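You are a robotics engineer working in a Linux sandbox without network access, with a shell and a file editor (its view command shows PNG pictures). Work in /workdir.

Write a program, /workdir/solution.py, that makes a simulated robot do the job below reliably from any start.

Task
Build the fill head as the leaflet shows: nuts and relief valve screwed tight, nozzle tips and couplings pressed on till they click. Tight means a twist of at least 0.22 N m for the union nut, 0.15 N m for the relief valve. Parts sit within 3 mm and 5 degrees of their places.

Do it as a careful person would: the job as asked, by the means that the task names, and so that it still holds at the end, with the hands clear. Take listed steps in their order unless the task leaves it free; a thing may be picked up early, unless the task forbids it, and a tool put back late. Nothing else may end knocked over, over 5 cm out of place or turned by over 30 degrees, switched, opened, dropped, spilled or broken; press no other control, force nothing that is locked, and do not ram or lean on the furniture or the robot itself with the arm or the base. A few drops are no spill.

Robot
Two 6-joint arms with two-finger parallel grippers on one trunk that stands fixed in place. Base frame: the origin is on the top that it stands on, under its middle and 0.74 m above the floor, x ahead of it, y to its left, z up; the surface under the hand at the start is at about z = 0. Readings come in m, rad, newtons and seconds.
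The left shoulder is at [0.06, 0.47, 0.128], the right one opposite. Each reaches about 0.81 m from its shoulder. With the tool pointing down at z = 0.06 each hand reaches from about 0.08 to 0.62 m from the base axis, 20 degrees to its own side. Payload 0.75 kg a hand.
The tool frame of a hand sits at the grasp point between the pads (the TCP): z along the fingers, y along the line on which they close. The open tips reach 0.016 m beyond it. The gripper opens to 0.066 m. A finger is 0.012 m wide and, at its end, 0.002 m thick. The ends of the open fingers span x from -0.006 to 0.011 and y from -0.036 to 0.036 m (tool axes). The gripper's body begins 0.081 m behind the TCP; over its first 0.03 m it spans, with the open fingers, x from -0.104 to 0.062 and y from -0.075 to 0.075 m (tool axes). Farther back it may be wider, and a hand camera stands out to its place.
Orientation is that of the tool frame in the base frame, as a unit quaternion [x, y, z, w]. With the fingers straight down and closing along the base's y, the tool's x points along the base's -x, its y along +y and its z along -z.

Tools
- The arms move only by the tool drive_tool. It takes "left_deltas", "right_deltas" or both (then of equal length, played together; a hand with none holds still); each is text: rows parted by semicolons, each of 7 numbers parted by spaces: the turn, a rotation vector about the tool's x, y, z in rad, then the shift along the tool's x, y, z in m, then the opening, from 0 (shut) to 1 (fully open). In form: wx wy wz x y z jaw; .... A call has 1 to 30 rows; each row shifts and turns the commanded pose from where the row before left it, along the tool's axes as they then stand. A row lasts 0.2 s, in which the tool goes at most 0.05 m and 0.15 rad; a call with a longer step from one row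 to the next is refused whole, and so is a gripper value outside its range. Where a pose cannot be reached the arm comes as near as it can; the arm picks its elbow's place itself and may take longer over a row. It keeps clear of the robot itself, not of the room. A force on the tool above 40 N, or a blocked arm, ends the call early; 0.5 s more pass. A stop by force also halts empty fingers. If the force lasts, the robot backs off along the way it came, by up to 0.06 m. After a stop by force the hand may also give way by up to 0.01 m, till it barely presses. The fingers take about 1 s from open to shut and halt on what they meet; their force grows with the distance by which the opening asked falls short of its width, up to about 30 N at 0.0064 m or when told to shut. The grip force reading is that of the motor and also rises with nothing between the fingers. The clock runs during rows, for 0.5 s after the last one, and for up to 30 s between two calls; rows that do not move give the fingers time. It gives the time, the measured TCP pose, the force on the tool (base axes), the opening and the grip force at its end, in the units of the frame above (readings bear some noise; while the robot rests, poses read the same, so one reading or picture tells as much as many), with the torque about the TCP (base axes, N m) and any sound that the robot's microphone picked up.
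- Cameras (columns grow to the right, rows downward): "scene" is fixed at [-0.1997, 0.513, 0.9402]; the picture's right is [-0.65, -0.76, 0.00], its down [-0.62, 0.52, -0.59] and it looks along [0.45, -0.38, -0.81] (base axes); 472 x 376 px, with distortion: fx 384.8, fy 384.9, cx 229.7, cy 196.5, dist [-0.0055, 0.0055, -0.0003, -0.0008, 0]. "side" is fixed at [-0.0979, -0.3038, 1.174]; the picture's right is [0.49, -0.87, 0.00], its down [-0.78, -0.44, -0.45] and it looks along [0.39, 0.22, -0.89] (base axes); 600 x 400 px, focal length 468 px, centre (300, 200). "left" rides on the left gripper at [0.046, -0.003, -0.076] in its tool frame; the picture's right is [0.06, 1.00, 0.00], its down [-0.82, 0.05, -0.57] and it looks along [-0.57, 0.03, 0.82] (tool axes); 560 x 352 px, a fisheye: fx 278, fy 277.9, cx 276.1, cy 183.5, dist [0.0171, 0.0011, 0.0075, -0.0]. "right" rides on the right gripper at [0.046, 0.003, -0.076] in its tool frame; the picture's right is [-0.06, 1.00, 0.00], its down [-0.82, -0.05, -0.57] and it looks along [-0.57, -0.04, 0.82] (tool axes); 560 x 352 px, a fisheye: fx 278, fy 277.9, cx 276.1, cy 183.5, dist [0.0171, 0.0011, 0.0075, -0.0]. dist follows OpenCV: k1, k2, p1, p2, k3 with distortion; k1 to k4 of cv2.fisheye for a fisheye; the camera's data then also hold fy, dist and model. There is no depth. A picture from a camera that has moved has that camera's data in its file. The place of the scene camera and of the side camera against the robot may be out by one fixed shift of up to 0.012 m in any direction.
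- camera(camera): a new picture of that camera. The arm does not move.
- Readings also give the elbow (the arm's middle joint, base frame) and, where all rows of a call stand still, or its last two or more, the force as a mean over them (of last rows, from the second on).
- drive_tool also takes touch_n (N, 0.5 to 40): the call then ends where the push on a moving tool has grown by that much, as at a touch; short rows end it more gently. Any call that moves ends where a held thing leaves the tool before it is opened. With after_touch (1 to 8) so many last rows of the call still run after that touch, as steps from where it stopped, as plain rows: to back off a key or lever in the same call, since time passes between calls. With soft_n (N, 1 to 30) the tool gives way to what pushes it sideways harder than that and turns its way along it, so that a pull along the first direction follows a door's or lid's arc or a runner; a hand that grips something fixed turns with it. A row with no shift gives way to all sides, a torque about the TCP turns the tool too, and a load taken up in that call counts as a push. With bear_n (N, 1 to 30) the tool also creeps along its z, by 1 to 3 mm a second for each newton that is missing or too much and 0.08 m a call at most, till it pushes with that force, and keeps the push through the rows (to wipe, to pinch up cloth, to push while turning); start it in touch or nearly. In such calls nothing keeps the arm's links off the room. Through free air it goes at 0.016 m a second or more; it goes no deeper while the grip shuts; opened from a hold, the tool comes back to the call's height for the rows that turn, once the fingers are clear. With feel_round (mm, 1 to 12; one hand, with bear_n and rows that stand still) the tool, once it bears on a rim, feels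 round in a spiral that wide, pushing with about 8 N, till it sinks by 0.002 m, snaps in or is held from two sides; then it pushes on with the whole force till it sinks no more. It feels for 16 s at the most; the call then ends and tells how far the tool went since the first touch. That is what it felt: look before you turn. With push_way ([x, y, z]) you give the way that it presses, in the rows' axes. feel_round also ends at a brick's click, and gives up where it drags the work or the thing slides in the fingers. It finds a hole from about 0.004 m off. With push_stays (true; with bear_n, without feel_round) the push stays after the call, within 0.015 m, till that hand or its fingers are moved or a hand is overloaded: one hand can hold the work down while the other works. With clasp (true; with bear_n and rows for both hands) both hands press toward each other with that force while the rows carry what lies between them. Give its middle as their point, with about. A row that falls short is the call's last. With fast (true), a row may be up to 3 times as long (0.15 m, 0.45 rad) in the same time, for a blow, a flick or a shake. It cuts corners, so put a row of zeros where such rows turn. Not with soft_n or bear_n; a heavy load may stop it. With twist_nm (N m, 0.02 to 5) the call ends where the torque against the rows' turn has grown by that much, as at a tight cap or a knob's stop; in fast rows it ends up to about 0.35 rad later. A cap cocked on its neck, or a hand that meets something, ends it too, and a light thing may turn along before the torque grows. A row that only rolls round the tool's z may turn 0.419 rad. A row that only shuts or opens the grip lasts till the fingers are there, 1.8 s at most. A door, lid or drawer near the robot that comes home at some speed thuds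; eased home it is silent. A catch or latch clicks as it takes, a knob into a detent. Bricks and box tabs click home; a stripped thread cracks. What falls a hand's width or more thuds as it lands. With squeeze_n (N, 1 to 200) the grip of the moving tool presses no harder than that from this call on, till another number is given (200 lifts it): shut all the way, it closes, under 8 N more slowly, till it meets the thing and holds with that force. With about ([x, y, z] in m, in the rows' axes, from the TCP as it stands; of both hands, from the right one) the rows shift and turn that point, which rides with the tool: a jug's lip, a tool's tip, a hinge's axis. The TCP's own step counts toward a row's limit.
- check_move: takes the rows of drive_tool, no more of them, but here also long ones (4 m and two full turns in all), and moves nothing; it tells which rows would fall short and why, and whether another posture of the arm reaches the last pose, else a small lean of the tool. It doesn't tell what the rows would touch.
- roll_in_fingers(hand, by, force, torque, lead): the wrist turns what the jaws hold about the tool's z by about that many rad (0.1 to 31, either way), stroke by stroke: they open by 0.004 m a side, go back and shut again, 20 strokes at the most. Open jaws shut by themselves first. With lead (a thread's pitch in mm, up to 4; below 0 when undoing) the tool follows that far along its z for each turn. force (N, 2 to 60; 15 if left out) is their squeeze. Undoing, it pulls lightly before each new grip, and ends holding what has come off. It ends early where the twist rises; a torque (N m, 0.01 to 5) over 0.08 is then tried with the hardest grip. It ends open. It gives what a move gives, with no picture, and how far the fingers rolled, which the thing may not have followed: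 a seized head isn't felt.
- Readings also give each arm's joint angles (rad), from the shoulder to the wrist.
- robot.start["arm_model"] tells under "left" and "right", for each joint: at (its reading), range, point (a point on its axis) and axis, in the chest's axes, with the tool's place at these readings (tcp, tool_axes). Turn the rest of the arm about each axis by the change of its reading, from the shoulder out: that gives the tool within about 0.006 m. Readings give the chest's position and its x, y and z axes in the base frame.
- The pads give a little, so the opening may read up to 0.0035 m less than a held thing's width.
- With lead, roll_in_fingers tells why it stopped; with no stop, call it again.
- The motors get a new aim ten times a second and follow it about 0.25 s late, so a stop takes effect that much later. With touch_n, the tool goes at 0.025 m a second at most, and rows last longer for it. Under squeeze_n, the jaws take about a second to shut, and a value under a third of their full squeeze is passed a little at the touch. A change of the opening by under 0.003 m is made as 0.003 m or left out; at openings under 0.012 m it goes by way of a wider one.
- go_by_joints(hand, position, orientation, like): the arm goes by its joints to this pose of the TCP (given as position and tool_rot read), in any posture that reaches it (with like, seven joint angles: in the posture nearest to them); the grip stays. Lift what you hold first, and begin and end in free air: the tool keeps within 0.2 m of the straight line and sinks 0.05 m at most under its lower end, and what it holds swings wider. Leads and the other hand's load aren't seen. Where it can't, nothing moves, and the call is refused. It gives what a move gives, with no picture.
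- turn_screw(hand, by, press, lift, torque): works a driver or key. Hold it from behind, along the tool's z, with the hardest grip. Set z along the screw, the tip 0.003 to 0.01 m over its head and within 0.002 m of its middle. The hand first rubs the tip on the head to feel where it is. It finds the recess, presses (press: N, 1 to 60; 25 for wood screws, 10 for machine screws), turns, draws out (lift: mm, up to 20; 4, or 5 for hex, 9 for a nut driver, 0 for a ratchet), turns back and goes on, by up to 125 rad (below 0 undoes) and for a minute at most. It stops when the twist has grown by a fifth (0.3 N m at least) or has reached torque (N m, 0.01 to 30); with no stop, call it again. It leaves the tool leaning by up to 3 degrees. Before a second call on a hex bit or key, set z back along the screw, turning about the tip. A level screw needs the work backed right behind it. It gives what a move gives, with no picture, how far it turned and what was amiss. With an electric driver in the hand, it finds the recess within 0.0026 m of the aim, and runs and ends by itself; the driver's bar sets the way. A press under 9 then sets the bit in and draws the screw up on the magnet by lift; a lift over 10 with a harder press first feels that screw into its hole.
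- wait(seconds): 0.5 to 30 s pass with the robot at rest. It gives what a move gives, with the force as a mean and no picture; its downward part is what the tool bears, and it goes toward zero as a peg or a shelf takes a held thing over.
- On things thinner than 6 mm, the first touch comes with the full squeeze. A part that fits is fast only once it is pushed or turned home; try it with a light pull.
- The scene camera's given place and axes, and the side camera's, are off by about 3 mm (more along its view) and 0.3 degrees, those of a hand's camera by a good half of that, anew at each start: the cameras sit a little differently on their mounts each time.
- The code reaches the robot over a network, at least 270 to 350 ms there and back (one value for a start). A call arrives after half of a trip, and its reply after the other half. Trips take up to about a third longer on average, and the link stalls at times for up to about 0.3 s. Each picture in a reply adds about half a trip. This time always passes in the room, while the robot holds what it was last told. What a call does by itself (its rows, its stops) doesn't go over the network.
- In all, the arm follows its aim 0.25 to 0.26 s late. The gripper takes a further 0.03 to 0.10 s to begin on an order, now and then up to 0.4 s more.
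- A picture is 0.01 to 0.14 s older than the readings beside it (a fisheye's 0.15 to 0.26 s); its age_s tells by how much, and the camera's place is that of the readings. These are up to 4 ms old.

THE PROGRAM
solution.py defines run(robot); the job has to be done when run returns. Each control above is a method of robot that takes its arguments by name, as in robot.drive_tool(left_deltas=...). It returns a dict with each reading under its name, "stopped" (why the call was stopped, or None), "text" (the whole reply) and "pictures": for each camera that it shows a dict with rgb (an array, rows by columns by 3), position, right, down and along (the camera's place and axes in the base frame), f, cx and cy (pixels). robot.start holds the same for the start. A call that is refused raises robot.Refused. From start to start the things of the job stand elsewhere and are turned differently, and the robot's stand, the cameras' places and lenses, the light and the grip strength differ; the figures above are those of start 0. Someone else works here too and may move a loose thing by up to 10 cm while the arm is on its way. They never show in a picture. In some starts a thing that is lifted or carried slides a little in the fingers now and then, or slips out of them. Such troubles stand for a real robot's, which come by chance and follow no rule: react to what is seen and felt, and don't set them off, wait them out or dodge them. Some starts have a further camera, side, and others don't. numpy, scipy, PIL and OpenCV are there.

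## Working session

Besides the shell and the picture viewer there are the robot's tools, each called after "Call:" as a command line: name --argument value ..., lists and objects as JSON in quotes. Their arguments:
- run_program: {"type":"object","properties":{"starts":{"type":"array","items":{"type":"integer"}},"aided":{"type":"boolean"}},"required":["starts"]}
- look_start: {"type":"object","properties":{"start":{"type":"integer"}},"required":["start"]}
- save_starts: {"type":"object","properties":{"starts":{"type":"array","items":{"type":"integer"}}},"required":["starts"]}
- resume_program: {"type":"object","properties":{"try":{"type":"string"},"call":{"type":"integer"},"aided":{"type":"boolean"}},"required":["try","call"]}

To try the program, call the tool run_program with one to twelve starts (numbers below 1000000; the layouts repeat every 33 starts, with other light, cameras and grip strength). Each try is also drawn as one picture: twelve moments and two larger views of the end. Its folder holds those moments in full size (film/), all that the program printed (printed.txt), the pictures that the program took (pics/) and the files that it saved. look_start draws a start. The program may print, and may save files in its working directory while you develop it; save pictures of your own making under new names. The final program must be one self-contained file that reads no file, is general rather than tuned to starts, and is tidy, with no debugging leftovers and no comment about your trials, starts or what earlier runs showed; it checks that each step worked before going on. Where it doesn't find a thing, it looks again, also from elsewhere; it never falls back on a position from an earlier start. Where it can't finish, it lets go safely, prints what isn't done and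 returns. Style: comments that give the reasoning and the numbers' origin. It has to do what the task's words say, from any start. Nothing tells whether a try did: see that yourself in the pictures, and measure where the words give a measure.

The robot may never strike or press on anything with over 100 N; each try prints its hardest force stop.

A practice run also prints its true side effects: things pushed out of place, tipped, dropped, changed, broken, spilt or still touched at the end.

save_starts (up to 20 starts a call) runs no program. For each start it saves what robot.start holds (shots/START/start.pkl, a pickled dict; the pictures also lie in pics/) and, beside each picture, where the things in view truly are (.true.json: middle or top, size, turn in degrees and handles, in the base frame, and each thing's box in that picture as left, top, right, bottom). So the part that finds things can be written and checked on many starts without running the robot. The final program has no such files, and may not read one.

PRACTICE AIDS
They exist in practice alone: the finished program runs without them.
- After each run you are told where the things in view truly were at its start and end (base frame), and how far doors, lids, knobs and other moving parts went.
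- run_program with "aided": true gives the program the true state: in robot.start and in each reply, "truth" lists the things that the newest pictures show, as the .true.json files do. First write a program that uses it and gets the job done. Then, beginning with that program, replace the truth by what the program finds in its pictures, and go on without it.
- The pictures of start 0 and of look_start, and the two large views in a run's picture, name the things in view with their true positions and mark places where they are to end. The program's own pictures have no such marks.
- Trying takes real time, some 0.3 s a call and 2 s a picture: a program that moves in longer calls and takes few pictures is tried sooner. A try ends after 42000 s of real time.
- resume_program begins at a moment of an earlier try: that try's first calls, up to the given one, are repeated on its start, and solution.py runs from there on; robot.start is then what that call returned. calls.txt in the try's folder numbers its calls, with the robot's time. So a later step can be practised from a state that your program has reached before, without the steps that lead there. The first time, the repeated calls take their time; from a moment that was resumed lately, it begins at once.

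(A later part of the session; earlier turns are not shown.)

```bash
cd /workdir; cat src/40_arm.py src/45_space.py
```

```text
# --------------------------------------------------------------------------
# The arms. Joints: waist, shoulder, elbow, forearm roll, wrist pitch, tool roll.
# --------------------------------------------------------------------------

# Link lengths from robot.start["arm_model"].
UPPER_ARM, FOREARM, HAND = np.array([0.05955, 0, 0.3]), 0.3, 0.1997
# Inside the joints' ranges, and away from the stretched elbow and the straight wrist.
LOWEST = np.array([-2.95, -1.65, 0.37, -2.85, 0.25, -2.9])
HIGHEST = np.array([2.95, 1.21, 3.0, 2.85, 2.17, 2.9])
# N m / rad, from the readings of force against the joints' deflections.
STIFFNESS = np.array([43, 265, 227, 10.4, 37, 10.4])
POINTING_DOWN = np.diag([-1.0, 1, -1])
# The robot keeps a hand well away from its arm's base. Probed with check_move, that is as if each of these
# points of the tool (x, y, z, distance) had to keep its distance from the base's middle, give or take 20 mm.
BERTHS = np.array([(0, 33, -86, 167), (0, -33, -86, 167), (0, 36, -17, 138), (0, -36, -17, 138), (-105, 0, -143, 139)]) * MM
BERTH_DOUBT = 20 * MM


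class Trouble(Exception):
    """A step has not worked out; the text says how."""


def tool_turn(azimuth, tilt):
    """Fingers down, then raised by tilt towards the azimuth; the fisheye is then underneath."""
    return rot_z(azimuth) @ rot_y(-tilt) @ POINTING_DOWN


class Arm:
    """One arm: where its tool truly is, and how to get it to a pose in spite of friction.

    The readings differ from the truth by degrees. A Kalman filter, fed by pictures of the
    manifold, learns the reasons: joint offsets, sag under gravity, play in the forearm, the
    base's place and the camera's mount. A last part holds only near the latest picture.
    """

    OFFSETS, SAG, PLAY, BASE, MOUNT, LOCAL = (slice(0, 6), slice(6, 10), 10, slice(11, 14),
                                              slice(14, 20), slice(20, 26))
    LOCAL_SPREAD = spread(1e-3, 1.5e-3, 2e-3, 5e-3, 4e-3, 3e-3)

    def __init__(self, robot, side):
        self.robot, self.side = robot, side
        self.sign = 1 if side == "left" else -1
        self.shoulder = np.add(robot.start["arm_model"][side]["point"][1], robot.start["chest position"])
        self.clicked = False
        self.read(robot.start)
        self.given_mount = invert(self.forward(self.q)) @ picture_pose(robot.start["pictures"][side])
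        self.state = np.zeros(26)
        self.covariance = spread(0.02, 0.02, 0.025, 0.05, 0.05, 0.05, 1.5e-3, 3e-3, 0.01, 0.01, 0.01,
                                 0.008, 0.008, 0.005, *[0.003] * 3, *[0.002] * 3, *[0] * 6)
        self.covariance[self.LOCAL, self.LOCAL] = self.LOCAL_SPREAD
        self.last_look = self.q
        self.command, self.aim, self.direction = self.q, self.q, np.zeros(6)
        self.jaw = self.jaw_sent = 1.0
        self.held = self.grip = self.style = self.table_tint = None
        # The pose from which the hand last went down to its work, and its opening there.
        self.above, self.opening = None, FULL_OPENING

    # ---- kinematics

    def links(self, q):
        """The frames of upper arm, forearm, forearm's end and tool."""
        upper = frame(rot_z(q[0]) @ rot_y(q[1]), self.shoulder)
        fore = upper @ frame(rot_y(q[2]), UPPER_ARM)
        wrist = fore @ frame(rot_z(q[3]), FOREARM * Z)
        pitch = rot_y(q[4])
        return upper, fore, wrist, wrist @ frame(pitch @ rot_z(q[5]), HAND * pitch[:, 2])

    def forward(self, q):
        return self.links(q)[3]

    def inverse(self, T):
        """The joints for a pose, with the wrist pitched down; None if it is out of reach."""
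        wrist = T[:3, 3] - HAND * T[:3, 2] - self.shoulder
        upper, slant = norm(UPPER_ARM), np.arctan2(UPPER_ARM[0], UPPER_ARM[2])
        cosine = (wrist @ wrist - upper ** 2 - FOREARM ** 2) / (2 * upper * FOREARM)
        if abs(cosine) > 1:
            return None
        bend, waist = np.arccos(cosine), heading(wrist)
        lean = np.arctan2(norm(wrist[:2]), wrist[2]) - np.arctan2(FOREARM * np.sin(bend), upper + FOREARM * cosine)
        M = (rot_z(waist) @ rot_y(lean + bend)).T @ T[:3, :3]
        return np.array([waist, lean - slant, bend + slant, np.arctan2(M[1, 2], M[0, 2]),
                         np.arccos(np.clip(M[2, 2], -1, 1)), np.arctan2(M[2, 1], -M[2, 0])])

    def gravity(self, q):
        """The torque of the arm's own weight on each joint; the masses (kg) are estimates."""
        upper, fore, wrist, tool = self.links(q)
        hand = 0.8 * (apply(tool, [-0.01, 0, -0.1]) - wrist[:3, 3])
        from_elbow = hand + 0.8 * FOREARM * fore[:3, 2] + 0.73 * 0.187 * fore[:3, 2]
        from_shoulder = from_elbow + upper[:3, :3] @ (1.53 * UPPER_ARM + 0.79 * 0.207 * Z)
        moments = np.array([from_shoulder, from_elbow, hand, hand])
        axes = np.array([upper[:3, 1], upper[:3, 1], fore[:3, 2], wrist[:3, 1]])
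        return np.r_[0, 9.81 * (moments[:, 0] * axes[:, 1] - moments[:, 1] * axes[:, 0]), 0]

    def berth(self, q):
        """About how much nearer to its base the robot would let the hand come."""
        return (norm(apply(self.forward(q), BERTHS[:, :3]) - [*self.shoulder[:2], 0.03]) - BERTHS[:, 3]).min()

    def allows(self, path):
        """Whether the robot would let the hand go along this path, and 4 mm nearer to the base too."""
        inward = unit((self.shoulder - self.forward(path[-1])[:3, 3]) * [1, 1, 0]) * 4 * MM
        poses = [self.forward(q) for q in np.linspace(self.command, raised(self, path[0], 0.12, 0), 9)]
        poses += [shifted(self.forward(q + self.lag(q, np.zeros(6))), inward) for q in path]
        return "robot's body" not in self.robot.check_move(**self.rows(steps(poses)))["text"]

    # ---- the true pose

    def nearness(self, q):
        return np.exp(-norm(q - self.last_look) / 0.8)

    def error(self, q, state, torque):
        """True joints minus read ones."""
        error = state[self.OFFSETS] + state[self.LOCAL] * self.nearness(q) + np.r_[0, state[self.SAG], 0] * torque
        error[3] += state[self.PLAY] * np.tanh(torque[3] / 0.05)
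        return error

    def tool(self, q=None):
        q = self.q if q is None else q
        return shifted(self.forward(q + self.error(q, self.state, self.gravity(q))), self.state[self.BASE])

    def mount(self):
        return self.given_mount @ from_twist(self.state[self.MOUNT])

    def joints_for(self, T, exact=True):
        """The readings at which the tool truly has this pose; None outside the safe ranges.

        Plans are made without exact, and keep some of the range for later corrections.
        """
        true = self.inverse(shifted(T, -self.state[self.BASE]))
        if true is None:
            return None
        q = true - self.state[self.OFFSETS]
        for _ in range(2 if exact else 0):
            q = true - self.error(q, self.state, self.gravity(q))
        return q if np.minimum(q - LOWEST, HIGHEST - q).min() > (0 if exact else 0.05) else None

    def look(self):
        """A new picture. The camera's pose comes from the joints: the one sent with it is 1 to 2 mm out."""
        picture = self.robot.camera(camera=self.side)["pictures"][self.side]
        kept = self.nearness(self.q)
        self.state[self.LOCAL] *= kept
        self.covariance[self.LOCAL] *= kept
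        self.covariance[:, self.LOCAL] *= kept
        self.covariance[self.LOCAL, self.LOCAL] += (1 - 0.95 * kept ** 2) * self.LOCAL_SPREAD
        self.last_look = self.q
        return View(picture, self.tool() @ self.mount(), self.mount(), self.width, self.table_tint)

    def sensitivity(self, model):
        """How the state moves a model at this pose in the picture, as a twist in its axes."""
        torque = self.gravity(self.q)

        def camera(state):
            tool = shifted(self.forward(self.q + self.error(self.q, state, torque)), state[self.BASE])
            return tool @ self.given_mount @ from_twist(state[self.MOUNT])

        back = invert(model) @ camera(self.state)
        return np.array([to_twist(back @ invert(camera(self.state + 1e-5 * e)) @ model) / 1e-5
                         for e in np.eye(len(self.state))]).T

    def learn(self, sensitivity, fit):
        """Take in a fit whose guess and spread came from the state by this sensitivity."""
        change, self.covariance = fit.correct(self.covariance, sensitivity)
        self.state = self.state + change

    def learn_mount(self, view):
        """The open fingers show where the camera sits on the hand."""
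        sensitivity = np.zeros((6, len(self.state)))
        sensitivity[:, self.MOUNT] = -carry_over(view.mount)
        covariance = sensitivity @ self.covariance @ sensitivity.T + spread(*[1e-3] * 3, *[0.15 * MM] * 3)
        edges = finger_edges(self.width)
        fit = Fit(view, invert(view.mount), covariance, lambda eye: edges, view.lit)
        if fit.share < 0.7:
            return False
        self.learn(sensitivity, fit)
        view.mount, view.pose = self.mount(), self.tool() @ self.mount()
        return True

    # ---- moving

    def read(self, reply):
        self.reply = reply
        turn = Rotation.from_quat(reply[self.side + "_tool_rot"]).as_matrix()
        q = self.inverse(frame(turn, reply[self.side + "_position"]))
        self.q = self.joint_readings(reply) if q is None else q
        self.width, self.thrust = reply[self.side + "_gripper_width"], reply[self.side + "_force"][2]
        self.clicked |= bool(re.search("heard:.*(snap|click)", reply.get("text", "")))

    def joint_signs(self):
        """The left arm counts its waist and its two rolls the other way round."""
        return np.array([-self.sign, 1, 1, -self.sign, 1, -self.sign])

    def joint_readings(self, reply):
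        return np.delete(reply[self.side + "_joint angles"], 2) * self.joint_signs()

    def lag(self, q, direction):
        """Command minus reading for joints that arrive in this direction (from measured steps)."""
        torque = self.gravity(q)
        sag = np.array([0, 3, 7.5, 0, 1, 0]) + np.array([0, 2.8, 0, 8, 5, 0]) * torque
        friction = np.array([2.2, 9.5, 7.5, 2.5, 3.3, 2.8]) + np.array([0, 1.35, 0, 0, 0, 0]) * abs(torque)
        return (direction * friction - sag) * 1e-3

    def yielding(self, q, point):
        """How far (rad) the joints give when this point of the tool presses down with one newton."""
        heights = [apply(self.forward(q + 1e-5 * e), point)[2] for e in np.eye(6)]
        return (apply(self.forward(q), point)[2] - heights) / 1e-5 / STIFFNESS

    def synchronise(self):
        """Make the robot's commanded pose a known one: rows only tell changes."""
        command = self.q + self.lag(self.q, np.zeros(6))
        T = self.forward(command)
        self.read(self.robot.go_by_joints(
            hand=self.side, position=T[:3, 3].tolist(), orientation=Rotation.from_matrix(T[:3, :3]).as_quat().tolist(),
            like=np.insert(command * self.joint_signs(), 2, 0).tolist()))
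        self.command, self.aim, self.direction = command, self.q, np.zeros(6)

    def rows(self, twists):
        return {self.side + "_deltas": ";".join(" ".join(f"{v:.7f}" for v in (*twist, self.jaw)) for twist in twists)}

    def send(self, commands, step=45 * MM, pause=1, **options):
        """Drive the commanded joints through these values, a row going one step at the most."""
        poses, last = [self.forward(self.command)], self.command
        for command in commands:
            count = 1
            while True:
                part = [self.forward(last + (command - last) * (k + 1) / count) for k in range(count)]
                rows = np.array(steps(poses[-1:] + part))
                excess = max(norm(rows[:, :3]).max() / 0.14, norm(rows[:, 3:]).max() / step,
                             abs(command - last).max() / count / 0.2)
                if excess <= 1:
                    break
                count = max(count + 1, int(count * excess))
            poses, last = poses + part, command
        # A row that only changes the opening lasts till the fingers are there.
        rows = [np.zeros(6)] * int(self.jaw != self.jaw_sent) + steps(poses) + [np.zeros(6)] * pause
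        self.jaw_sent = self.jaw
        for first in range(0, len(rows), 30):
            self.read(self.robot.drive_tool(**self.rows(rows[first:first + 30]), **options))
            barred = "out of reach" in self.reply["text"]
            if barred or self.reply["stopped"]:
                # A stop puts the command where the tool is, but keeps most of what held the arm up.
                self.command = self.q + 0.75 * self.lag(self.q, np.zeros(6))
                self.aim, self.direction = self.q, np.zeros(6)
                self.check_load()
                if barred:
                    raise Trouble("the " + self.side + " arm would meet the robot's own body")
                return False
        self.command = last
        self.check_load()
        return True

    def check_load(self):
        if self.held and self.width < 3 * MM:
            part, self.held = self.held, None
            part.pose, part.state = self.tool() @ self.grip, "lost"
            raise Trouble("the " + part.shape.name + " has slipped out of the fingers")

    def follow(self, path, free=True, load=0, **options):
        """Bring the readings through these joint values; load is what the joints will give by.

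        False if the robot stopped the move.
        """
        commands, travel = [], np.ptp([self.aim, *path], axis=0)
        if travel.max() > 0.8:      # in a long move, joints that stand still creep to their command
            self.direction = self.direction * (travel > 0.01)
        for q in path:
            self.direction = np.where(abs(q - self.aim) > 1.2e-3, np.sign(q - self.aim), self.direction)
            self.aim = q
            commands.append(q + self.lag(q, self.direction) + load)
        if not self.send(commands, **options):
            return False
        if free:
            self.trim()
        return True

    def trim(self):
        """Book what a free move has left over as an error in the command, so the next makes up for it.

        The tool's place drifts slowly, so most of its error stays; its turn mostly scatters.
        """
        aimed, reached = self.forward(self.aim), self.forward(self.q)
        standing = self.inverse(frame(aimed[:3, :3], reached[:3, 3]))
        if standing is not None and norm(reached[:3, 3] - aimed[:3, 3]) < 16 * MM:
            self.command = self.command + 0.7 * (standing - self.aim) + 0.25 * (self.q - standing)

    def miss(self, T, point=(0, 0, 0)):
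        """How far a point that rides with the tool is from where this pose would have it."""
        return apply(T, point) - apply(self.tool(), point)

    def home_in(self, T, point=(0, 0, 0), within=0.5 * MM):
        """Come down to the pose again until a point of the tool is that near its place, seen from above.

        Every joint backs off and arrives the way it will go on, so that friction acts alike each time.
        Arrivals still scatter, so a little more is allowed with each try.
        """
        for allowed in within + 0.1 * MM * np.arange(9):
            q, above = self.joints_for(T), self.joints_for(shifted(T, 3 * MM * Z))
            if q is None or above is None or norm(self.miss(T, point) * [1, 1, 0.25]) < allowed:
                return
            onward = np.where(abs(q - above) > 0.4e-3, np.sign(q - above), np.where(self.direction < 0, -1, 1))
            back = q - onward * np.maximum(abs(q - above), [3e-3, 6e-3, 4e-3, 3e-3, 3e-3, 3e-3])
            self.follow([back, back, q])

    def set_jaw(self, width, **options):
        self.jaw = float(np.clip(width / FULL_OPENING, 0, 1))
        self.send([], **options)


# --------------------------------------------------------------------------
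# Free space.
# --------------------------------------------------------------------------

# Behind the fingers, in tool axes: their rail, the fisheye on its bracket, a second
# camera's housing, and motor with wrist. Last the forearm, in its own axes.
HAND_BODY = [Hull(Box(*ends).corners) for ends in (
    ((-20, -77, -104), (30, 77, -79)), ((-40, -50, -125), (30, 50, -85)), ((30, -12, -110), (62, 12, -72)),
    ((-124, -24, -140), (-30, 24, -92)), ((-36, -42, -230), (42, 42, -100)))]
FOREARM_BODY = Hull(Box((-32, -40, -300), (32, 40, 30)).corners)
POLE = Turned([(60, 0), (60, 45), (40, 45), (40, 600)])
ARM_BASE, BASE_BOX = Turned([(103, 0), (103, 8), (72, 79), (42, 79), (42, 190)]), Box((-195, -52, 0), (-60, 52, 65))
# The other arm, roughly: upper arm, forearm and hand, each in its own axes.
LIMBS = Box((-40, -50, 0), (90, 50, 340)), Box((-40, -50, 0), (40, 50, 300)), Box((-125, -80, -230), (65, 80, 20))


@lru_cache(None)
def hand_hulls(width_mm):
    return [Hull(finger_corners(width_mm * MM, side)) for side in (1, -1)] + HAND_BODY


class Space:
    """Tells how near an arm comes to a set of bodies and to the table."""

    FAR = 30 * MM

    def __init__(self, bodies, floor=0.0):
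        self.columns, self.floor = np.vstack([body.skin() for body in bodies]).T.copy(), floor
        self.squares = (self.columns ** 2).sum(0)

    def around(self, T, z):
        """The points within 0.2 m of a place on a frame's z axis, as columns in that frame's axes."""
        centre = T[:3, 3] + z * T[:3, 2]
        near = self.squares - 2 * centre @ self.columns < 0.2 ** 2 - centre @ centre
        return T[:3, :3].T @ (self.columns.compress(near, 1) - T[:3, 3:])

    def gaps(self, arm, q, width, load=None):
        """The gaps to the bodies, to the table and to where the robot may bar the hand.

        load is a hull that rides with the tool. The fingertips may come close to the table.
        """
        _, _, wrist, tool = (shifted(T, arm.state[arm.BASE]) for T in arm.links(q + arm.state[arm.OFFSETS]))
        hand = hand_hulls(round(width / MM))
        hulls, points = hand + ([load] if load else []), self.around(tool, -0.08)
        heights = [(hull.corners @ tool[2, :3]).min() + tool[2, 3] - self.floor for hull in hulls]
        gap = FOREARM_BODY.gap(self.around(wrist, -0.13), self.FAR)
        for hull in hulls:
            gap = hull.gap(points, gap)
        return np.array([gap, min(min(heights[:2]) + 5 * MM, *heights[2:]), arm.berth(q) - BERTH_DOUBT])

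    def passes(self, arm, path, width, load, margin):
        """Whether the joint path keeps the margin; near its ends, only as much as they have."""
        first, last = (self.gaps(arm, q, width, load) - 2 * MM for q in (path[0], path[-1]))
        for a, b in zip(path, path[1:]):
            count = 1 + int(sweep(b - a) / 0.03)
            for q in np.linspace(a, b, count, endpoint=False)[::-1]:
                needed = np.minimum(first + 5 * margin * sweep(q - path[0]), last + 5 * margin * sweep(q - path[-1]))
                if (self.gaps(arm, q, width, load) < np.minimum(needed, [margin, margin, margin / 4])).any():
                    return False
        return True

    def route(self, arm, goal, width, load, rng, margin=20 * MM):
        """Joint values that lead to the goal: straight if that is free, else over the top."""
        start = arm.q
        if self.passes(arm, [start, goal], width, load, margin):
            return [goal]
        lifts = [(0.05, 0), (0.1, 0), (0.1, 0.08), (0.18, 0.03), (0.26, 0.05), (0.26, 0.18)]
        for attempt in range(120):
            up, back = lifts[attempt % len(lifts)]
            vias = [raised(arm, start, up, back), raised(arm, goal, up, back)]
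            if attempt >= len(lifts):
                detour = np.mean(vias, 0) + rng.normal(0, 1, 6) * [0.3, 0.25, 0.25, 0.3, 0.3, 0.6]
                vias = [vias[0]] * rng.integers(2) + [np.clip(detour, LOWEST, HIGHEST)] + [vias[1]] * rng.integers(2)
            if self.passes(arm, [start, *vias, goal], width, load, margin * (1 - attempt / 140)):
                return [*vias, goal]
        raise Trouble("no free way for the " + arm.side + " arm")


def sweep(change):
    """About how far any point of the hand goes for this change of the joints."""
    return norm(change * [0.55, 0.55, 0.4, 0.17, 0.22, 0.13])


def raised(arm, q, up, back):
    """The posture with the wrist higher and drawn back, and the tool turned as little as may be."""
    T = arm.forward(q)
    wrist = T[:3, 3] - HAND * T[:3, 2] - arm.shoulder
    height = min(wrist[2] + up, max(wrist[2], 0.46))
    out = np.clip(norm(wrist[:2]) - back, min(norm(wrist[:2]), 0.25), np.sqrt(0.59 ** 2 - height ** 2))
    lifted = arm.inverse(shifted(T, np.r_[unit(wrist[:2]) * out, height] - wrist))
    return q if lifted is None else np.clip(lifted, LOWEST, HIGHEST)
```

```bash
cd /workdir; sed -i 's/ stops so far: [0-9]*, the hardest at [0-9]* N//' runs/050*/trace.txt; awk '/WAY fill tube 1 \[  ?98/,/^STOCK/' runs/050_start54/trace.txt | cut -c1-170 | head -90; cat fv.py
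```

```text
WAY fill tube 1 [  98. -230.    8.] l62(3.3+1.7)
  548 1155s r [ 302 -602  272] off [ 2.4 -1.8  2.1] w21.6 g0 F [ 0  0 -5] Mz 0.02 
  550 1163s l [  97 -195   55] off [-0.6  0.9 -1.8] w22.5 g0 F [ 1 -3  3] Mz 0.03 
    v173 sight_manifold n14 sh0.70 q0.69 d [ 0.9 -0.3  1. ] ax [-0.2  0.  -0. ]
    v173 fit_of n67 sh0.72 q0.58 d [-0.3  3.2 -5.3] ax [0.  0.  0.8]
  552 1167s l [  97 -196   22] off [-1.1 -0.8  1.7] w22.5 g0 F [-1 -2  2] Mz -0.01 
  553 1168s l [  97 -195   21] off [-0.4  0.6  0.6] w22.5 g0 F [ 0 -1  8] Mz -0.06 
  554 1170s l [  97 -195   21] off [-0.4  0.5  4.6] w22.5 g0 F [ 0 -1 14] Mz -0.13 
  555 1171s l [  95 -195   21] off [-2.4 -0.   4.4] w10.6 g33 F [0 3 8] Mz 0.02 
  556 1174s l [  96 -195   54] off [-1.3 -0.2 -2.2] w10.6 g33 F [ 1  0 -6] Mz 0.00 
    v174 held n92 q0.59/0.50 pad [-3.5 -0.2 -1. ] lean 1.0 
  559 1183s l [347  33 165] off [ 5.  -0.1  0.6] w10.6 g32 F [1 0 3] Mz -0.20 
  560 1184s l [344  34 151] off [ 1.6  0.9 -2.6] w10.6 g33 F [ 4 -2  2] Mz -0.20 
    v175 sight_manifold n150 sh0.81 q0.68 d [ 0.9 -1.3  1.7] ax [-0.2  0.4 -0. ]
    v175 held n78 q0.44/0.55 
  562 1187s l [340  33 157] off [-2.3 -0.3  2.6] w10.6 g33 F [1 0 2] Mz -0.13 
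  563 1188s l [341  33 154] off [-1.3 -0.9 -0.5] w10.6 g33 F [ 2 -1  3] Mz -0.18 
  564 1190s l [341  32 155] off [-1.4 -1.   0.9] w10.6 g33 F [-2  1  2] Mz 0.00 
  565 1192s l [343  35 156] off [0.8 1.8 1.6] w10.6 g33 F [ 1 -1  3] Mz -0.19 
  566 1194s l [344  34 155] off [1.8 0.7 0.7] w10.6 g33 F [ 1 -1  3] Mz -0.08 
  567 1195s l [341  33 152] off [-0.7 -0.3 -2.2] w10.6 g33 F [ 1 -1  1] Mz -0.15 
  568 1197s l [342  35 155] off [0.3 1.2 0.8] w10.6 g33 F [ 0 -1  2] Mz -0.16 
  569 1199s l [341  33 154] off [-1.3 -0.4 -0.2] w10.6 g32 F [ 1 -1  2] Mz -0.22 
  570 1200s l [342  34 154] off [ 0.1  0.7 -0.5] w10.6 g33 F [-3  3  1] Mz 0.08 
    v176 sight_manifold n153 sh0.79 q0.65 d [-0.1  0.   0.1] ax [ 0.  0. -0.]
    v176 held n81 q0.45/0.51 
  572 1203s l [343  34 156] off [0.7 0.8 1.4] w10.6 g33 F [1 0 3] Mz -0.19 
  573 1205s l [342  32 155] off [ 0.1 -0.9  0.5] w10.6 g33 F [-1  1  2] Mz -0.06 
  574 1206s l [341  33 152] off [-0.8 -0.3 -1.7] w10.6 g33 F [ 0 -1  2] Mz -0.24 
  575 1208s l [341  34 153] off [-1.1  1.  -1.3] w10.6 g33 F [ 2 -1  2] Mz -0.19 
  576 1210s l [342  32 154] off [ 0.5 -0.9  0.3] w10.6 g33 F [ 1 -1  3] Mz -0.25 
  577 1212s l [342  31 154] off [ 0.1 -2.6  0.3] w10.6 g33 F [1 1 3] Mz -0.09 
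  578 1213s l [341  34 152] off [-0.8  1.1 -2.2] w10.6 g33 F [ 2 -1  1] Mz -0.24 
  579 1215s l [342  34 153] off [ 0.3  1.1 -0.8] w10.6 g33 F [-5  3  1] Mz 0.03 
  580 1216s l [343  33 156] off [ 0.6 -0.   2.2] w10.6 g33 F [1 0 2] Mz -0.15 
  581 1218s l [343  34 149] off [0.5 0.5 0.2] w10.6 g33 F [2 0 3] Mz -0.21 
  582 1219s l [342  34 142] off [0.3 1.  0.4] w10.6 g32 F [-2  1  3] Mz -0.16 
  583 1221s l [343  34 142] off [0.8 1.1 7. ] w10.6 g33 F [ 4 -1  9] Mz -0.24 
SINK fill tube 3.4 of 0.0 F9
  584 1222s l [344  35 137] off [1.7 1.7 1.7] w21.4 g0 F [1 0 4] Mz -0.12 
    v177 sight_manifold n170 sh0.69 q0.56 d [ 0.5  0.  -0.1] ax [-0. -0. -0.]
    v177 gauge n62 sh0.45 q0.36 d [1.1 0.8 1.9] ax [-0.1 -0.3 -0. ]
GAUGE fill tube 1 [1.1 0.8 5.4] ax [-0.1 -0.3]
  586 1225s l [345  35 165] off [1.6 0.1 1.1] w21.4 g0 F [ 0 -1 -5] Mz 0.17 
TROUBLE the fill tube 1 is stuck above its seat < step assemble run run <module>
=== checkpoint 586 trouble
  587 1231s l [335  23 186] off [ 0.5 -0.7  0.8] w21.4 g0 F [  7 -12   3] Mz -0.01 
    v178 sight_manifold n89 sh0.64 q0.59 d [ 0.  -0.9  0.3] ax [-0.   0.1 -0. ]
  589 1234s l [334  24 156] off [-0.   0.5  0.9] w21.4 g0 F [ 1 -1  5] Mz 0.05 
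    v179 sight_manifold n74 sh0.56 q0.55 d [ 0.7  0.2 -0. ] ax [-0. -0. -0.]
    v179 gauge n36 sh0.27 q0.28 d [ 0.3  1.  -2. ] ax [-0.8  0.3 -0. ]
TROUBLE the fill tube 1 isn't seen on its seat < gauge inspect recover assemble run
    v178 perched n47 sh0.46 q0.43 d [-2.4  2.  -5.3] ax [-18.1   7.4   1.2]
    v178 perched n29 sh0.72 q0.66 d [-1.7  1.1 -3.7] ax [-15.    1.3  -0.4]
    v178 perched n32 sh0.80 q0.66 d [ 1.3 -1.4 -2.6] ax [-2.3  2.6 -1. ]
    v178 perched n30 sh0.73 q0.68 d [-1.6  0.9 -4.5] ax [ 6.4 13.6 -0.4]
    v178 perched n56 sh0.42 q0.39 d [-0.1  4.8 -7.7] ax [-16.8   7.9  -3.6]
    v178 perched n42 sh0.59 q0.54 d [-2.1  2.1 -3. ] ax [-13.7  22.6   0.5]
    v178 perched n28 sh0.25 q0.26 d [-3.  -1.1 -2.4] ax [ 4.7 -0.1 -3.2]
    v178 perched n52 sh0.60 q0.52 d [ 0.5 -2.4 -4.3] ax [-19.8  -8.9   5.6]
    v178 perched n30 sh0.75 q0.66 d [-1.6  0.9 -4.3] ax [  7.2 -12.4   6.3]
    v178 perched n69 sh0.48 q0.39 d [ 4.2 -0.8 -8.3] ax [ 3.2 -6.4  1.4]
    v178 perched n55 sh0.41 q0.37 d [-1.2  3.  -2.5] ax [-5.1 21.   4.6]
    v178 perched n40 sh0.37 q0.34 d [-4.2  1.5 -1.9] ax [-8.8 -2.1  0.7]
    v178 perched n41 sh0.82 q0.73 d [-1.4  0.3  0.3] ax [-21.4  13.3  -0.3]
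    v178 perched n41 sh0.82 q0.74 d [-1.4  0.2 -0.2] ax [-14.3   1.   -0.2]
    v178 perched n37 sh0.82 q0.70 d [-1.5  0.5  1.5] ax [-0.4  1.1 -0.3]
    v178 perched n34 sh0.74 q0.70 d [-1.5  0.6  1.8] ax [ 6.5 13.5 -0.3]
    v178 perched n42 sh0.84 q0.75 d [-1.5  0.3  0.2] ax [-0.2 25.5 -0.2]
    v178 perched n42 sh0.86 q0.75 d [-1.5  0.2  0.1] ax [-14.3  25.6  -0.2]
    v178 perched n28 sh0.23 q0.25 d [-4.6  1.7 -0.4] ax [-0.5  0.7  0.3]
    v178 perched n46 sh0.56 q0.47 d [ 2.4 -1.3  0.3] ax [-20.4 -10.3   6. ]
    v178 perched n42 sh0.86 q0.75 d [-1.4  0.2 -0.1] ax [  7.8 -12.7   6.4]
    v178 perched n63 sh0.73 q0.61 d [-0.5 -0.  -5.7] ax [21.2  8.8  7.1]
    v178 perched n57 sh0.43 q0.35 d [-0.8  1.9  0.4] ax [-4.9 20.8  4.6]
    v178 perched n37 sh0.34 q0.33 d [-1.8  1.7 -2.4] ax [-11.3   0.8   2.5]
  591 1239s l [333  23 185] off [-0.5 -1.  -0.9] w21.4 g0 F [ 1 -1 -4] Mz -0.04 
INSPECT False
  592 1244s l [300 601 270] off [-0.4  1.2  0.2] w21.4 g0 F [8 3 3] Mz -0.02 
  593 1251s l [239 200 230] off [-0.9  0.2  0. ] w66.0 g0 F [ 2 -1  3] Mz 0.12 
    v180 sight_manifold n152 sh0.88 q0.83 d [1.1 0.3 0.2] ax [-0.1 -0.  -0. ]
  595 1256s l [241 199 232] off [ 1.2 -1.1  2. ] w66.0 g0 F [-4  7 -4] Mz -0.01 
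    v181 sight_manifold n257 sh0.73 q0.64 d [-0.8  0.9 -0.9] ax [ 0.  -0.1 -0. ]
  597 1261s l [240 201 230] off [ 0.2  0.5 -0.1] w66.0 g0 F [ 5 -7  4] Mz -0.02 
    v182 sight_manifold n18 sh1.00 q0.98 d [-1.   0.9 -1.1] ax [ 0.1 -0.1 -0. ]
  599 1264s l [381 160 230] off [ 0.8 -0.2 -0.4] w66.0 g0 F [-8  7 -5] Mz 0.01 
    v183 sight_manifold n0 sh0.00 q0.00 d [0. 0. 0.] ax [0. 0. 0.]
  601 1269s l [380 160 231] off [0.2 0.3 0.6] w66.0 g0 F [-10  10  -7] Mz -0.02 
    v184 sight_manifold n43 sh1.00 q0.96 d [ 0.9 -0.5  0.9] ax [-0.1  0.1 -0. ]
  603 1274s l [379 160 229] off [-1.3 -0.3 -1. ] w66.0 g0 F [  8 -10   5] Mz 0.10 
# fv.py RUN i j ...: views with the manifold model (green) and the held part (red)
from off import *
run=sys.argv[1]; L=views(run); c=load(run); ims=[]
for i in map(int,sys.argv[2:]):
    e=L[i]; v=mkview(e); k=1.5; im=cv2.resize(v.rgb.astype(np.uint8),None,fx=k,fy=k,interpolation=cv2.INTER_CUBIC)
    eye=apply(invert(c.manifold),v.pose[:3,3]); dots(im,v.pixels(apply(c.manifold,manifold_edges(eye)[:,:3])),(0,255,0),1,k)
    if e['kind']:
        K=next(x for x in (TUBE,NUT,BELL,TIP,VALVE,COUPLING) if x.name==e['kind']); P=v.pose@invert(v.mount)@e['grip']; dots(im,v.pixels(apply(P,K.edges(apply(invert(P),v.pose[:3,3]))[:,:3])),(255,0,0),1,k)
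    ims.append(im)
util.save('m',util.grid(ims,2))
```

```bash
cd /workdir; python fv.py 050_start54 174 176 177 178; grep -h "^SINK fill tube" runs/04[5-9]*/trace.txt runs/050*/trace.txt | awk '{print int($4+100.5)-100, $6}' | sort -n | uniq -c | tr '\n' ';'
```

```text
      1 -4 -1.0;      1 -2 -1.0;      1 -2 0.0;     32 -1 0.0;     83 0 0.0;     32 1 0.0;      6 2 0.0;      7 3 0.0;      1 4 0.0;      1 5 0.0;      1 6 0.0;      1 8 0.0;      5 9 0.0;      3 10 0.0;     10 11 0.0;      6 12 0.0;      2 13 0.0;      9 14 0.0;      2 15 0.0;
```

View /workdir/v/m.png

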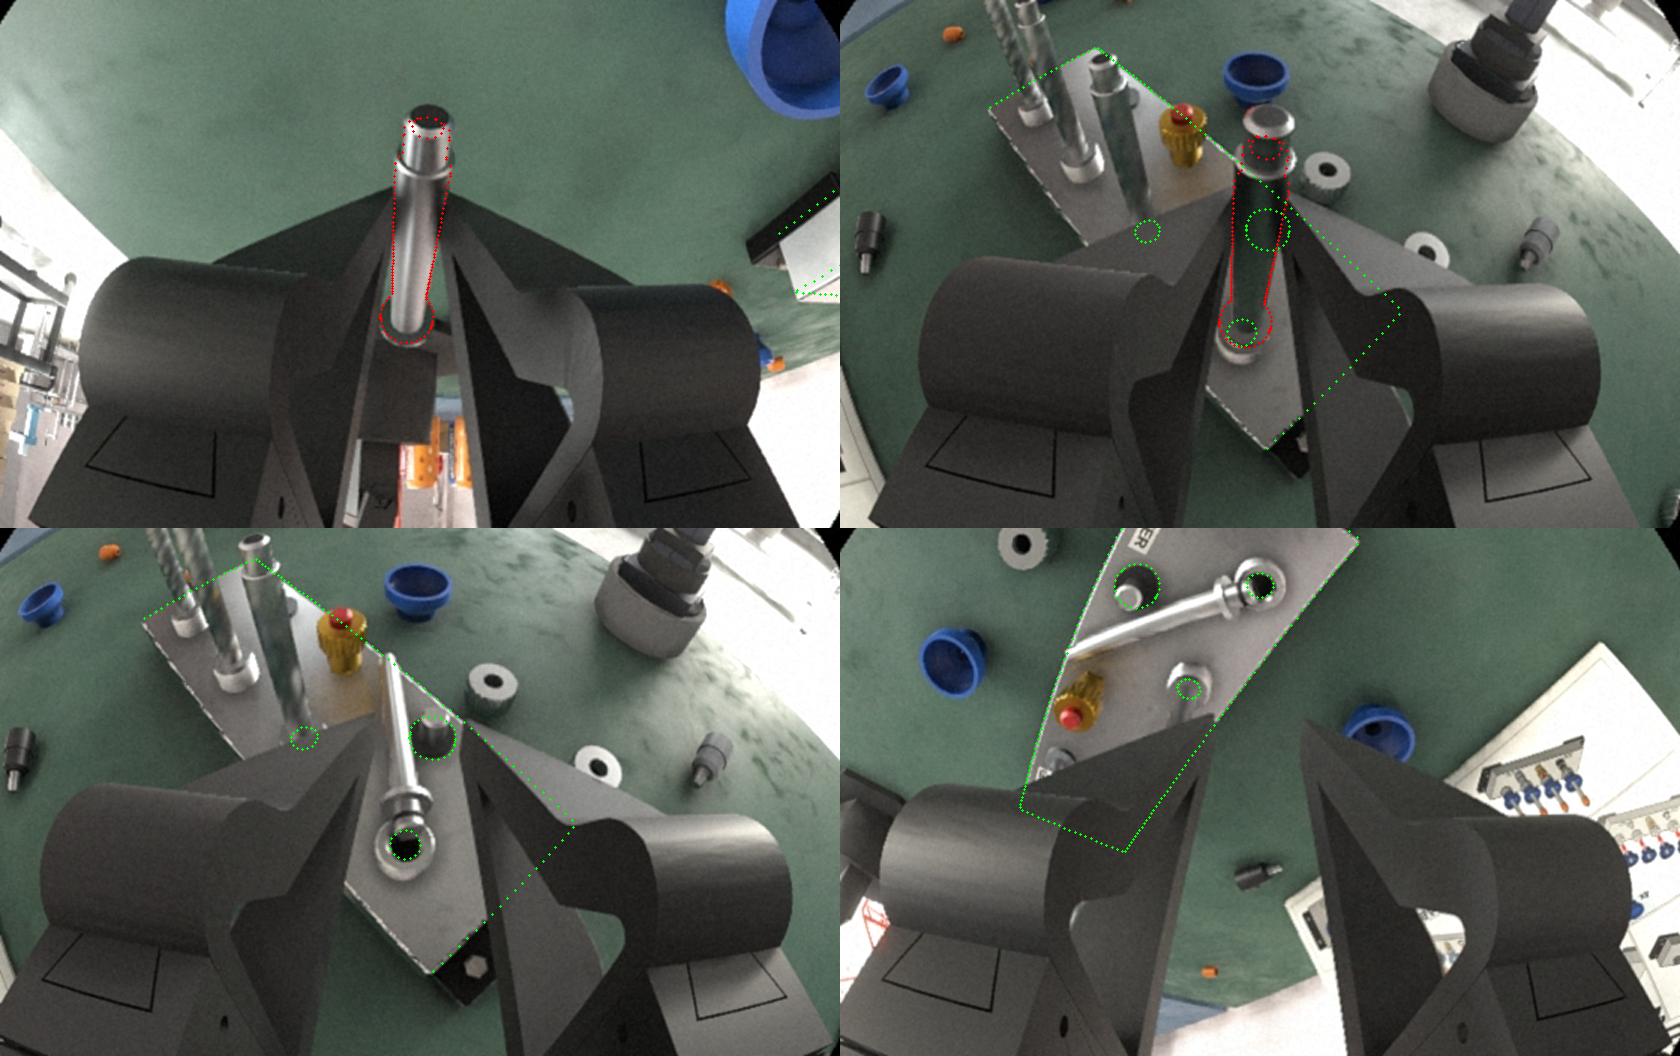

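```bash
cd /workdir; cat src/20_shapes.py | sed -n 1,127p; grep -h -B0 "SLID" runs/04[5-9]*/trace.txt runs/050*/trace.txt | sed -E 's/ +/ /g' | awk '{$1=""; print}' | head -70; ls runs | tr '\n' ' '
```

```text
# --------------------------------------------------------------------------
# Shapes. All sizes are measured from hand camera pictures, in mm.
# --------------------------------------------------------------------------

# An edge shows best in one mix of red, green and blue, higher on its inner side.
# Steel takes the look of what it mirrors, so there any change of colour counts.
BRIGHT, DARK, NOT_GREEN = np.array([1.0, 0, 0]), np.array([-0.2, -0.6, -0.2]), np.array([0.8, -1.2, 0.4])
WARM, BLUE, RED, ANY = np.array([0.8, 0, -0.8]), np.array([-0.6, -0.3, 0.9]), np.array([0.5, -1.2, 0.3]), np.zeros(3)


def edge(points, tangents, outward, colour):
    """Edge samples as rows: point, tangent, a direction to the outer side, colour mix."""
    return np.hstack(np.broadcast_arrays(points, tangents, outward, colour))


def line_edge(a, b, outward, colour, step=4 * MM):
    a, b = np.asarray(a, float), np.asarray(b, float)
    count = max(2, int(norm(b - a) / step))
    s = (np.arange(count)[:, None] + 0.5) / count
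    return edge(a + s * (b - a), unit(b - a), np.asarray(outward, float), colour)


def circle_edge(centre, radius, colour, count=20):
    a = np.arange(count) * 2 * np.pi / count
    radial = np.c_[np.cos(a), np.sin(a), 0 * a]
    return edge(centre + radius * radial, np.cross(Z, radial), radial, colour)


def moved_edges(T, edges):
    R = T[:3, :3].T
    return np.c_[apply(T, edges[:, :3]), edges[:, 3:6] @ R, edges[:, 6:9] @ R, edges[:, 9:]]


class Turned:
    """A solid of revolution about z, from its profile of (radius, height) pairs."""

    def __init__(self, profile, colour=ANY):
        self.profile = np.array(profile, float) * MM
        self.colour = colour
        self.radius = self.profile[:, 0].max()
        self.length = self.profile[-1, 1]
        pairs = np.c_[self.profile[:-1], self.profile[1:]]
        self.cones = pairs[pairs[:, 3] > pairs[:, 1]]
        self.pieces = [np.vstack([circle_edge(z * Z, r, ANY)[:, :3] for r, z in cone.reshape(2, 2)]) for cone in self.cones]
        rings = [a + s * (b - a) for a, b in zip(self.profile, self.profile[1:])
                 for s in np.linspace(0, 1, 2 + int(norm(b - a) / (8 * MM)))]
        self.rings = np.unique(np.round(rings, 5), axis=0)
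        self.skin = np.vstack([circle_edge(z * Z, r, ANY, 8 + int(r / (2 * MM)))[:, :3] for r, z in self.rings])

    def blocks(self, eye, points, grow=0.0):
        """Which of the lines of sight from the eye to the points pass through the solid."""
        d = (points - eye)[:, None]
        r0, z0, r1, z1 = self.cones.T
        dz = np.where(abs(d[..., 2]) < 1e-9, 1e-9, d[..., 2])
        ends = np.array([z0 - grow - eye[2], z1 + grow - eye[2]])[:, None] / dz
        first, last = np.maximum(ends.min(0), 0), np.minimum(ends.max(0), 1)
        slope = (r1 - r0) / (z1 - z0 + 2 * grow)
        r_eye = r0 + grow + slope * (eye[2] - z0 + grow)
        a = (d[..., :2] ** 2).sum(-1) - (slope * dz) ** 2
        b = d[..., :2] @ eye[:2] - r_eye * slope * dz
        c = eye[:2] @ eye[:2] - r_eye ** 2
        t = np.array([first, last, np.clip(-b / np.maximum(a, 1e-12), first, last)])
        return ((first < last) & ((a * t * t + 2 * b * t + c).min(0) < 0)).any(1)

    def outline(self, eye, step=2 * MM):
        """The edge samples on the silhouette, as seen from the eye."""
        found = [circle_edge(z * Z, r, self.colour, max(10, int(2 * np.pi * r / step))) for r, z in self.profile]
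        for r0, z0, r1, z1 in self.cones:
            cosine = (r0 + (r1 - r0) / (z1 - z0) * (eye[2] - z0)) / (norm(eye[:2]) + 1e-9)
            for side in (-1, 1) if abs(cosine) < 1 else ():
                radial = rot_z(heading(eye) + side * np.arccos(cosine)) @ X
                found.append(line_edge(r0 * radial + z0 * Z, r1 * radial + z1 * Z, radial, self.colour, step))
        found = np.vstack(found)
        sight = found[:, :3] - eye
        normal = unit(np.cross(sight, found[:, 3:6]))
        hit = [self.blocks(eye, eye + 2 * (sight + side * 0.15 * MM * normal)) for side in (1, -1)]
        found[:, 6:9] = np.where(hit[0][:, None], -normal, normal)
        return found[hit[0] != hit[1]]

    def distance(self, points):
        """How far the points lie outside the solid; below zero inside."""
        r0, z0, r1, z1 = self.cones.T
        z = points[:, 2:]
        out = norm(points[:, :2])[:, None] - (r0 + (r1 - r0) * np.clip((z - z0) / (z1 - z0), 0, 1))
        up = np.maximum(z0 - z, z - z1)
        return (np.hypot(np.maximum(out, 0), np.maximum(up, 0)) + np.minimum(np.maximum(out, up), 0)).min(1)


class Box:
    def __init__(self, low, high):
        self.low, self.high = np.array(low) * MM, np.array(high) * MM
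        self.corners = np.array(list(product(*zip(self.low, self.high))))
        self.pieces = [self.corners]
        grid = np.array(list(product(*(np.linspace(a, b, 2 + int((b - a) / (12 * MM)))
                                       for a, b in zip(self.low, self.high)))))
        self.skin = grid[self.distance(grid) > -0.1 * MM]

    def blocks(self, eye, points, grow=0.0):
        d = points - eye
        ends = (np.array([self.low - grow, self.high + grow]) - eye)[:, None] / np.where(abs(d) < 1e-9, 1e-9, d)
        return np.maximum(ends.min(0).max(1), 0) < np.minimum(ends.max(0).min(1), 1)

    def distance(self, points):
        out = np.maximum(self.low - points, points - self.high)
        return norm(np.maximum(out, 0)) + np.minimum(out.max(1), 0)


class Hull:
    """The convex body round some corners."""

    def __init__(self, corners):
        hull = ConvexHull(corners)
        self.corners = corners[hull.vertices]
        self.planes = np.unique(np.round(hull.equations, 5), axis=0)
        self.low, self.high = corners.min(0), corners.max(0)

    def blocks(self, eye, points, grow=0.0):
        rate, outside = (points - eye) @ self.planes[:, :3].T, self.planes[:, :3] @ eye + self.planes[:, 3] - grow
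        crossing = -outside / np.where(abs(rate) < 1e-9, 1e-9, rate)
        return np.where(rate < 0, crossing, 0).max(1, initial=0) < np.where(rate >= 0, crossing, 1).min(1, initial=1)

    def gap(self, columns, far):
        """The least distance from the body of points given as columns, if that is less than far."""
        beyond_box = np.maximum(self.low[:, None] - columns, columns - self.high[:, None]).max(0)
        near = beyond_box < far
        beyond_faces = (self.planes[:, :3] @ columns[:, near] + self.planes[:, 3:]).max(0)
        return np.maximum(beyond_faces, beyond_box[near]).min(initial=far)
 held n28 q0.20/0.61 pad [0.7 0.1 2.8] lean -4.0 SLID

 held n20 q0.27/0.48 pad [-1.3 0.1 2.3] lean 2.1 SLID

 held n28 q0.29/0.62 pad [0.2 0. 2.5] lean -2.8 SLID

 held n75 q0.40/0.72 pad [ 1. -0. 2.9] lean 3.3 SLID

 held n21 q0.23/0.65 pad [ 0.8 -0. 2.8] lean -1.4 SLID

 held n75 q0.45/0.72 pad [ 2.7 -0. 11.5] lean 0.4 SLID

 held n29 q0.42/0.81 pad [ 0.6 -0. 0.1] lean 3.6 SLID

 held n88 q0.53/0.74 pad [-0.5 -0. -0.5] lean 6.6 SLID

 held n88 q0.49/0.64 pad [-0.3 0.1 0. ] lean 2.9 SLID

 held n32 q0.45/0.76 pad [ 0.2 -0. 1.1] lean 3.7 SLID

 held n48 q0.54/0.69 pad [ 0.6 -0. 1.4] lean 0.1 SLID

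 held n29 q0.34/0.75 pad [-0.3 0.1 0.9] lean 5.3 SLID

 held n55 q0.66/0.82 pad [ 0.5 -0.1 -1. ] lean 0.4 SLID

 held n23 q0.31/0.52 pad [-1.3 -0. 1.1] lean 6.7 SLID

 held n24 q0.18/0.45 pad [-1.4 -0.3 0.3] lean 5.3 SLID

 held n15 q0.19/0.72 pad [-2.6 -0. 1.1] lean -0.2 SLID

 held n56 q0.29/0.70 pad [-0.3 -0. 3.5] lean 1.9 SLID

 held n70 q0.41/0.70 pad [0.2 0. 1.5] lean 0.6 SLID

 held n18 q0.23/0.46 pad [-1.5 -0.2 3. ] lean -2.6 SLID

 held n48 q0.26/0.79 pad [-1.3 -0. 2.9] lean -0.4 SLID

 held n51 q0.36/0.64 pad [ 0.6 -0.1 -0.3] lean -2.6 SLID

 held n29 q0.37/0.54 pad [-0.5 0.1 1.2] lean 2.0 SLID

 held n8 q0.09/0.31 SLID

 held n31 q0.35/0.51 pad [ 2. 0.2 -6.1] lean -10.5 SLID

 held n21 q0.30/0.57 pad [-0.8 -0.2 1. ] lean 20.8 SLID

 held n69 q0.46/0.67 pad [ 0.5 -0. -0.2] lean -2.1 SLID

 held n3 q0.06/0.67 pad [ 2.2 -0. 3.7] lean 0.2 SLID

 held n53 q0.57/0.80 pad [ 0.8 0.1 -1.1] lean 1.1 SLID

 held n63 q0.31/0.80 pad [0.1 0. 2.5] lean 0.3 SLID

 held n37 q0.50/0.70 pad [ 0. 0. -0.4] lean 2.1 SLID

 held n9 q0.09/0.69 pad [-0.5 -0. -3.5] lean 38.4 SLID

 held n10 q0.11/0.63 pad [-0. 0. -2.] lean 16.6 SLID

 held n76 q0.44/0.67 pad [0.3 0.1 0.7] lean -4.1 SLID

 held n16 q0.19/0.40 pad [-2. -0.1 4.2] lean -0.8 SLID

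 held n74 q0.44/0.64 pad [-0. 0.1 4.9] lean 3.0 SLID

003_start0 004_start0 004_start4 005_start0 005_start33 005_start66 006_start0 007_start0 008_start0 008_start1 008_start2 008_start3 009_start0 009_start1 009_start2 009_start3 010_start0 011_start0 012_start0 013_start0 014_start0 015_start0 016_start0 017_start0 018_start0 019_start0 020_start0 021_start0 022_start0 023_start0 024_start0 025_start0 026_start0 027_start0 028_start0 029_start0 030_start0 031_start0 032_start0 033_start0 034_start0 035_start0 036_start0 037_start0 038_start1 038_start2 038_start3 038_start4 039_start3 039_start4 039_start5 039_start6 039_start7 039_start8 040_start7 041_start7 042_start10 042_start11 042_start12 042_start13 042_start14 042_start9 043_start15 043_start16 043_start17 043_start18 043_start19 043_start20 043_start21 043_start22 044_start0 045_start23 045_start24 045_start25 045_start26 045_start27 045_start28 045_start52 045_start55 046_start24 047_start29 047_start30 047_start31 047_start32 047_start42 047_start43 047_start44 047_start88 048_start34 048_start35 048_start36 048_start37 048_start45 048_start46 048_start47 048_start64 049_start38 049_start39 049_start40 049_start41 049_start48 049_start49 049_start50 049_start99 050_start51 050_start53 050_start54 050_start56 050_start57 050_start58 050_start59 050_start60 
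```

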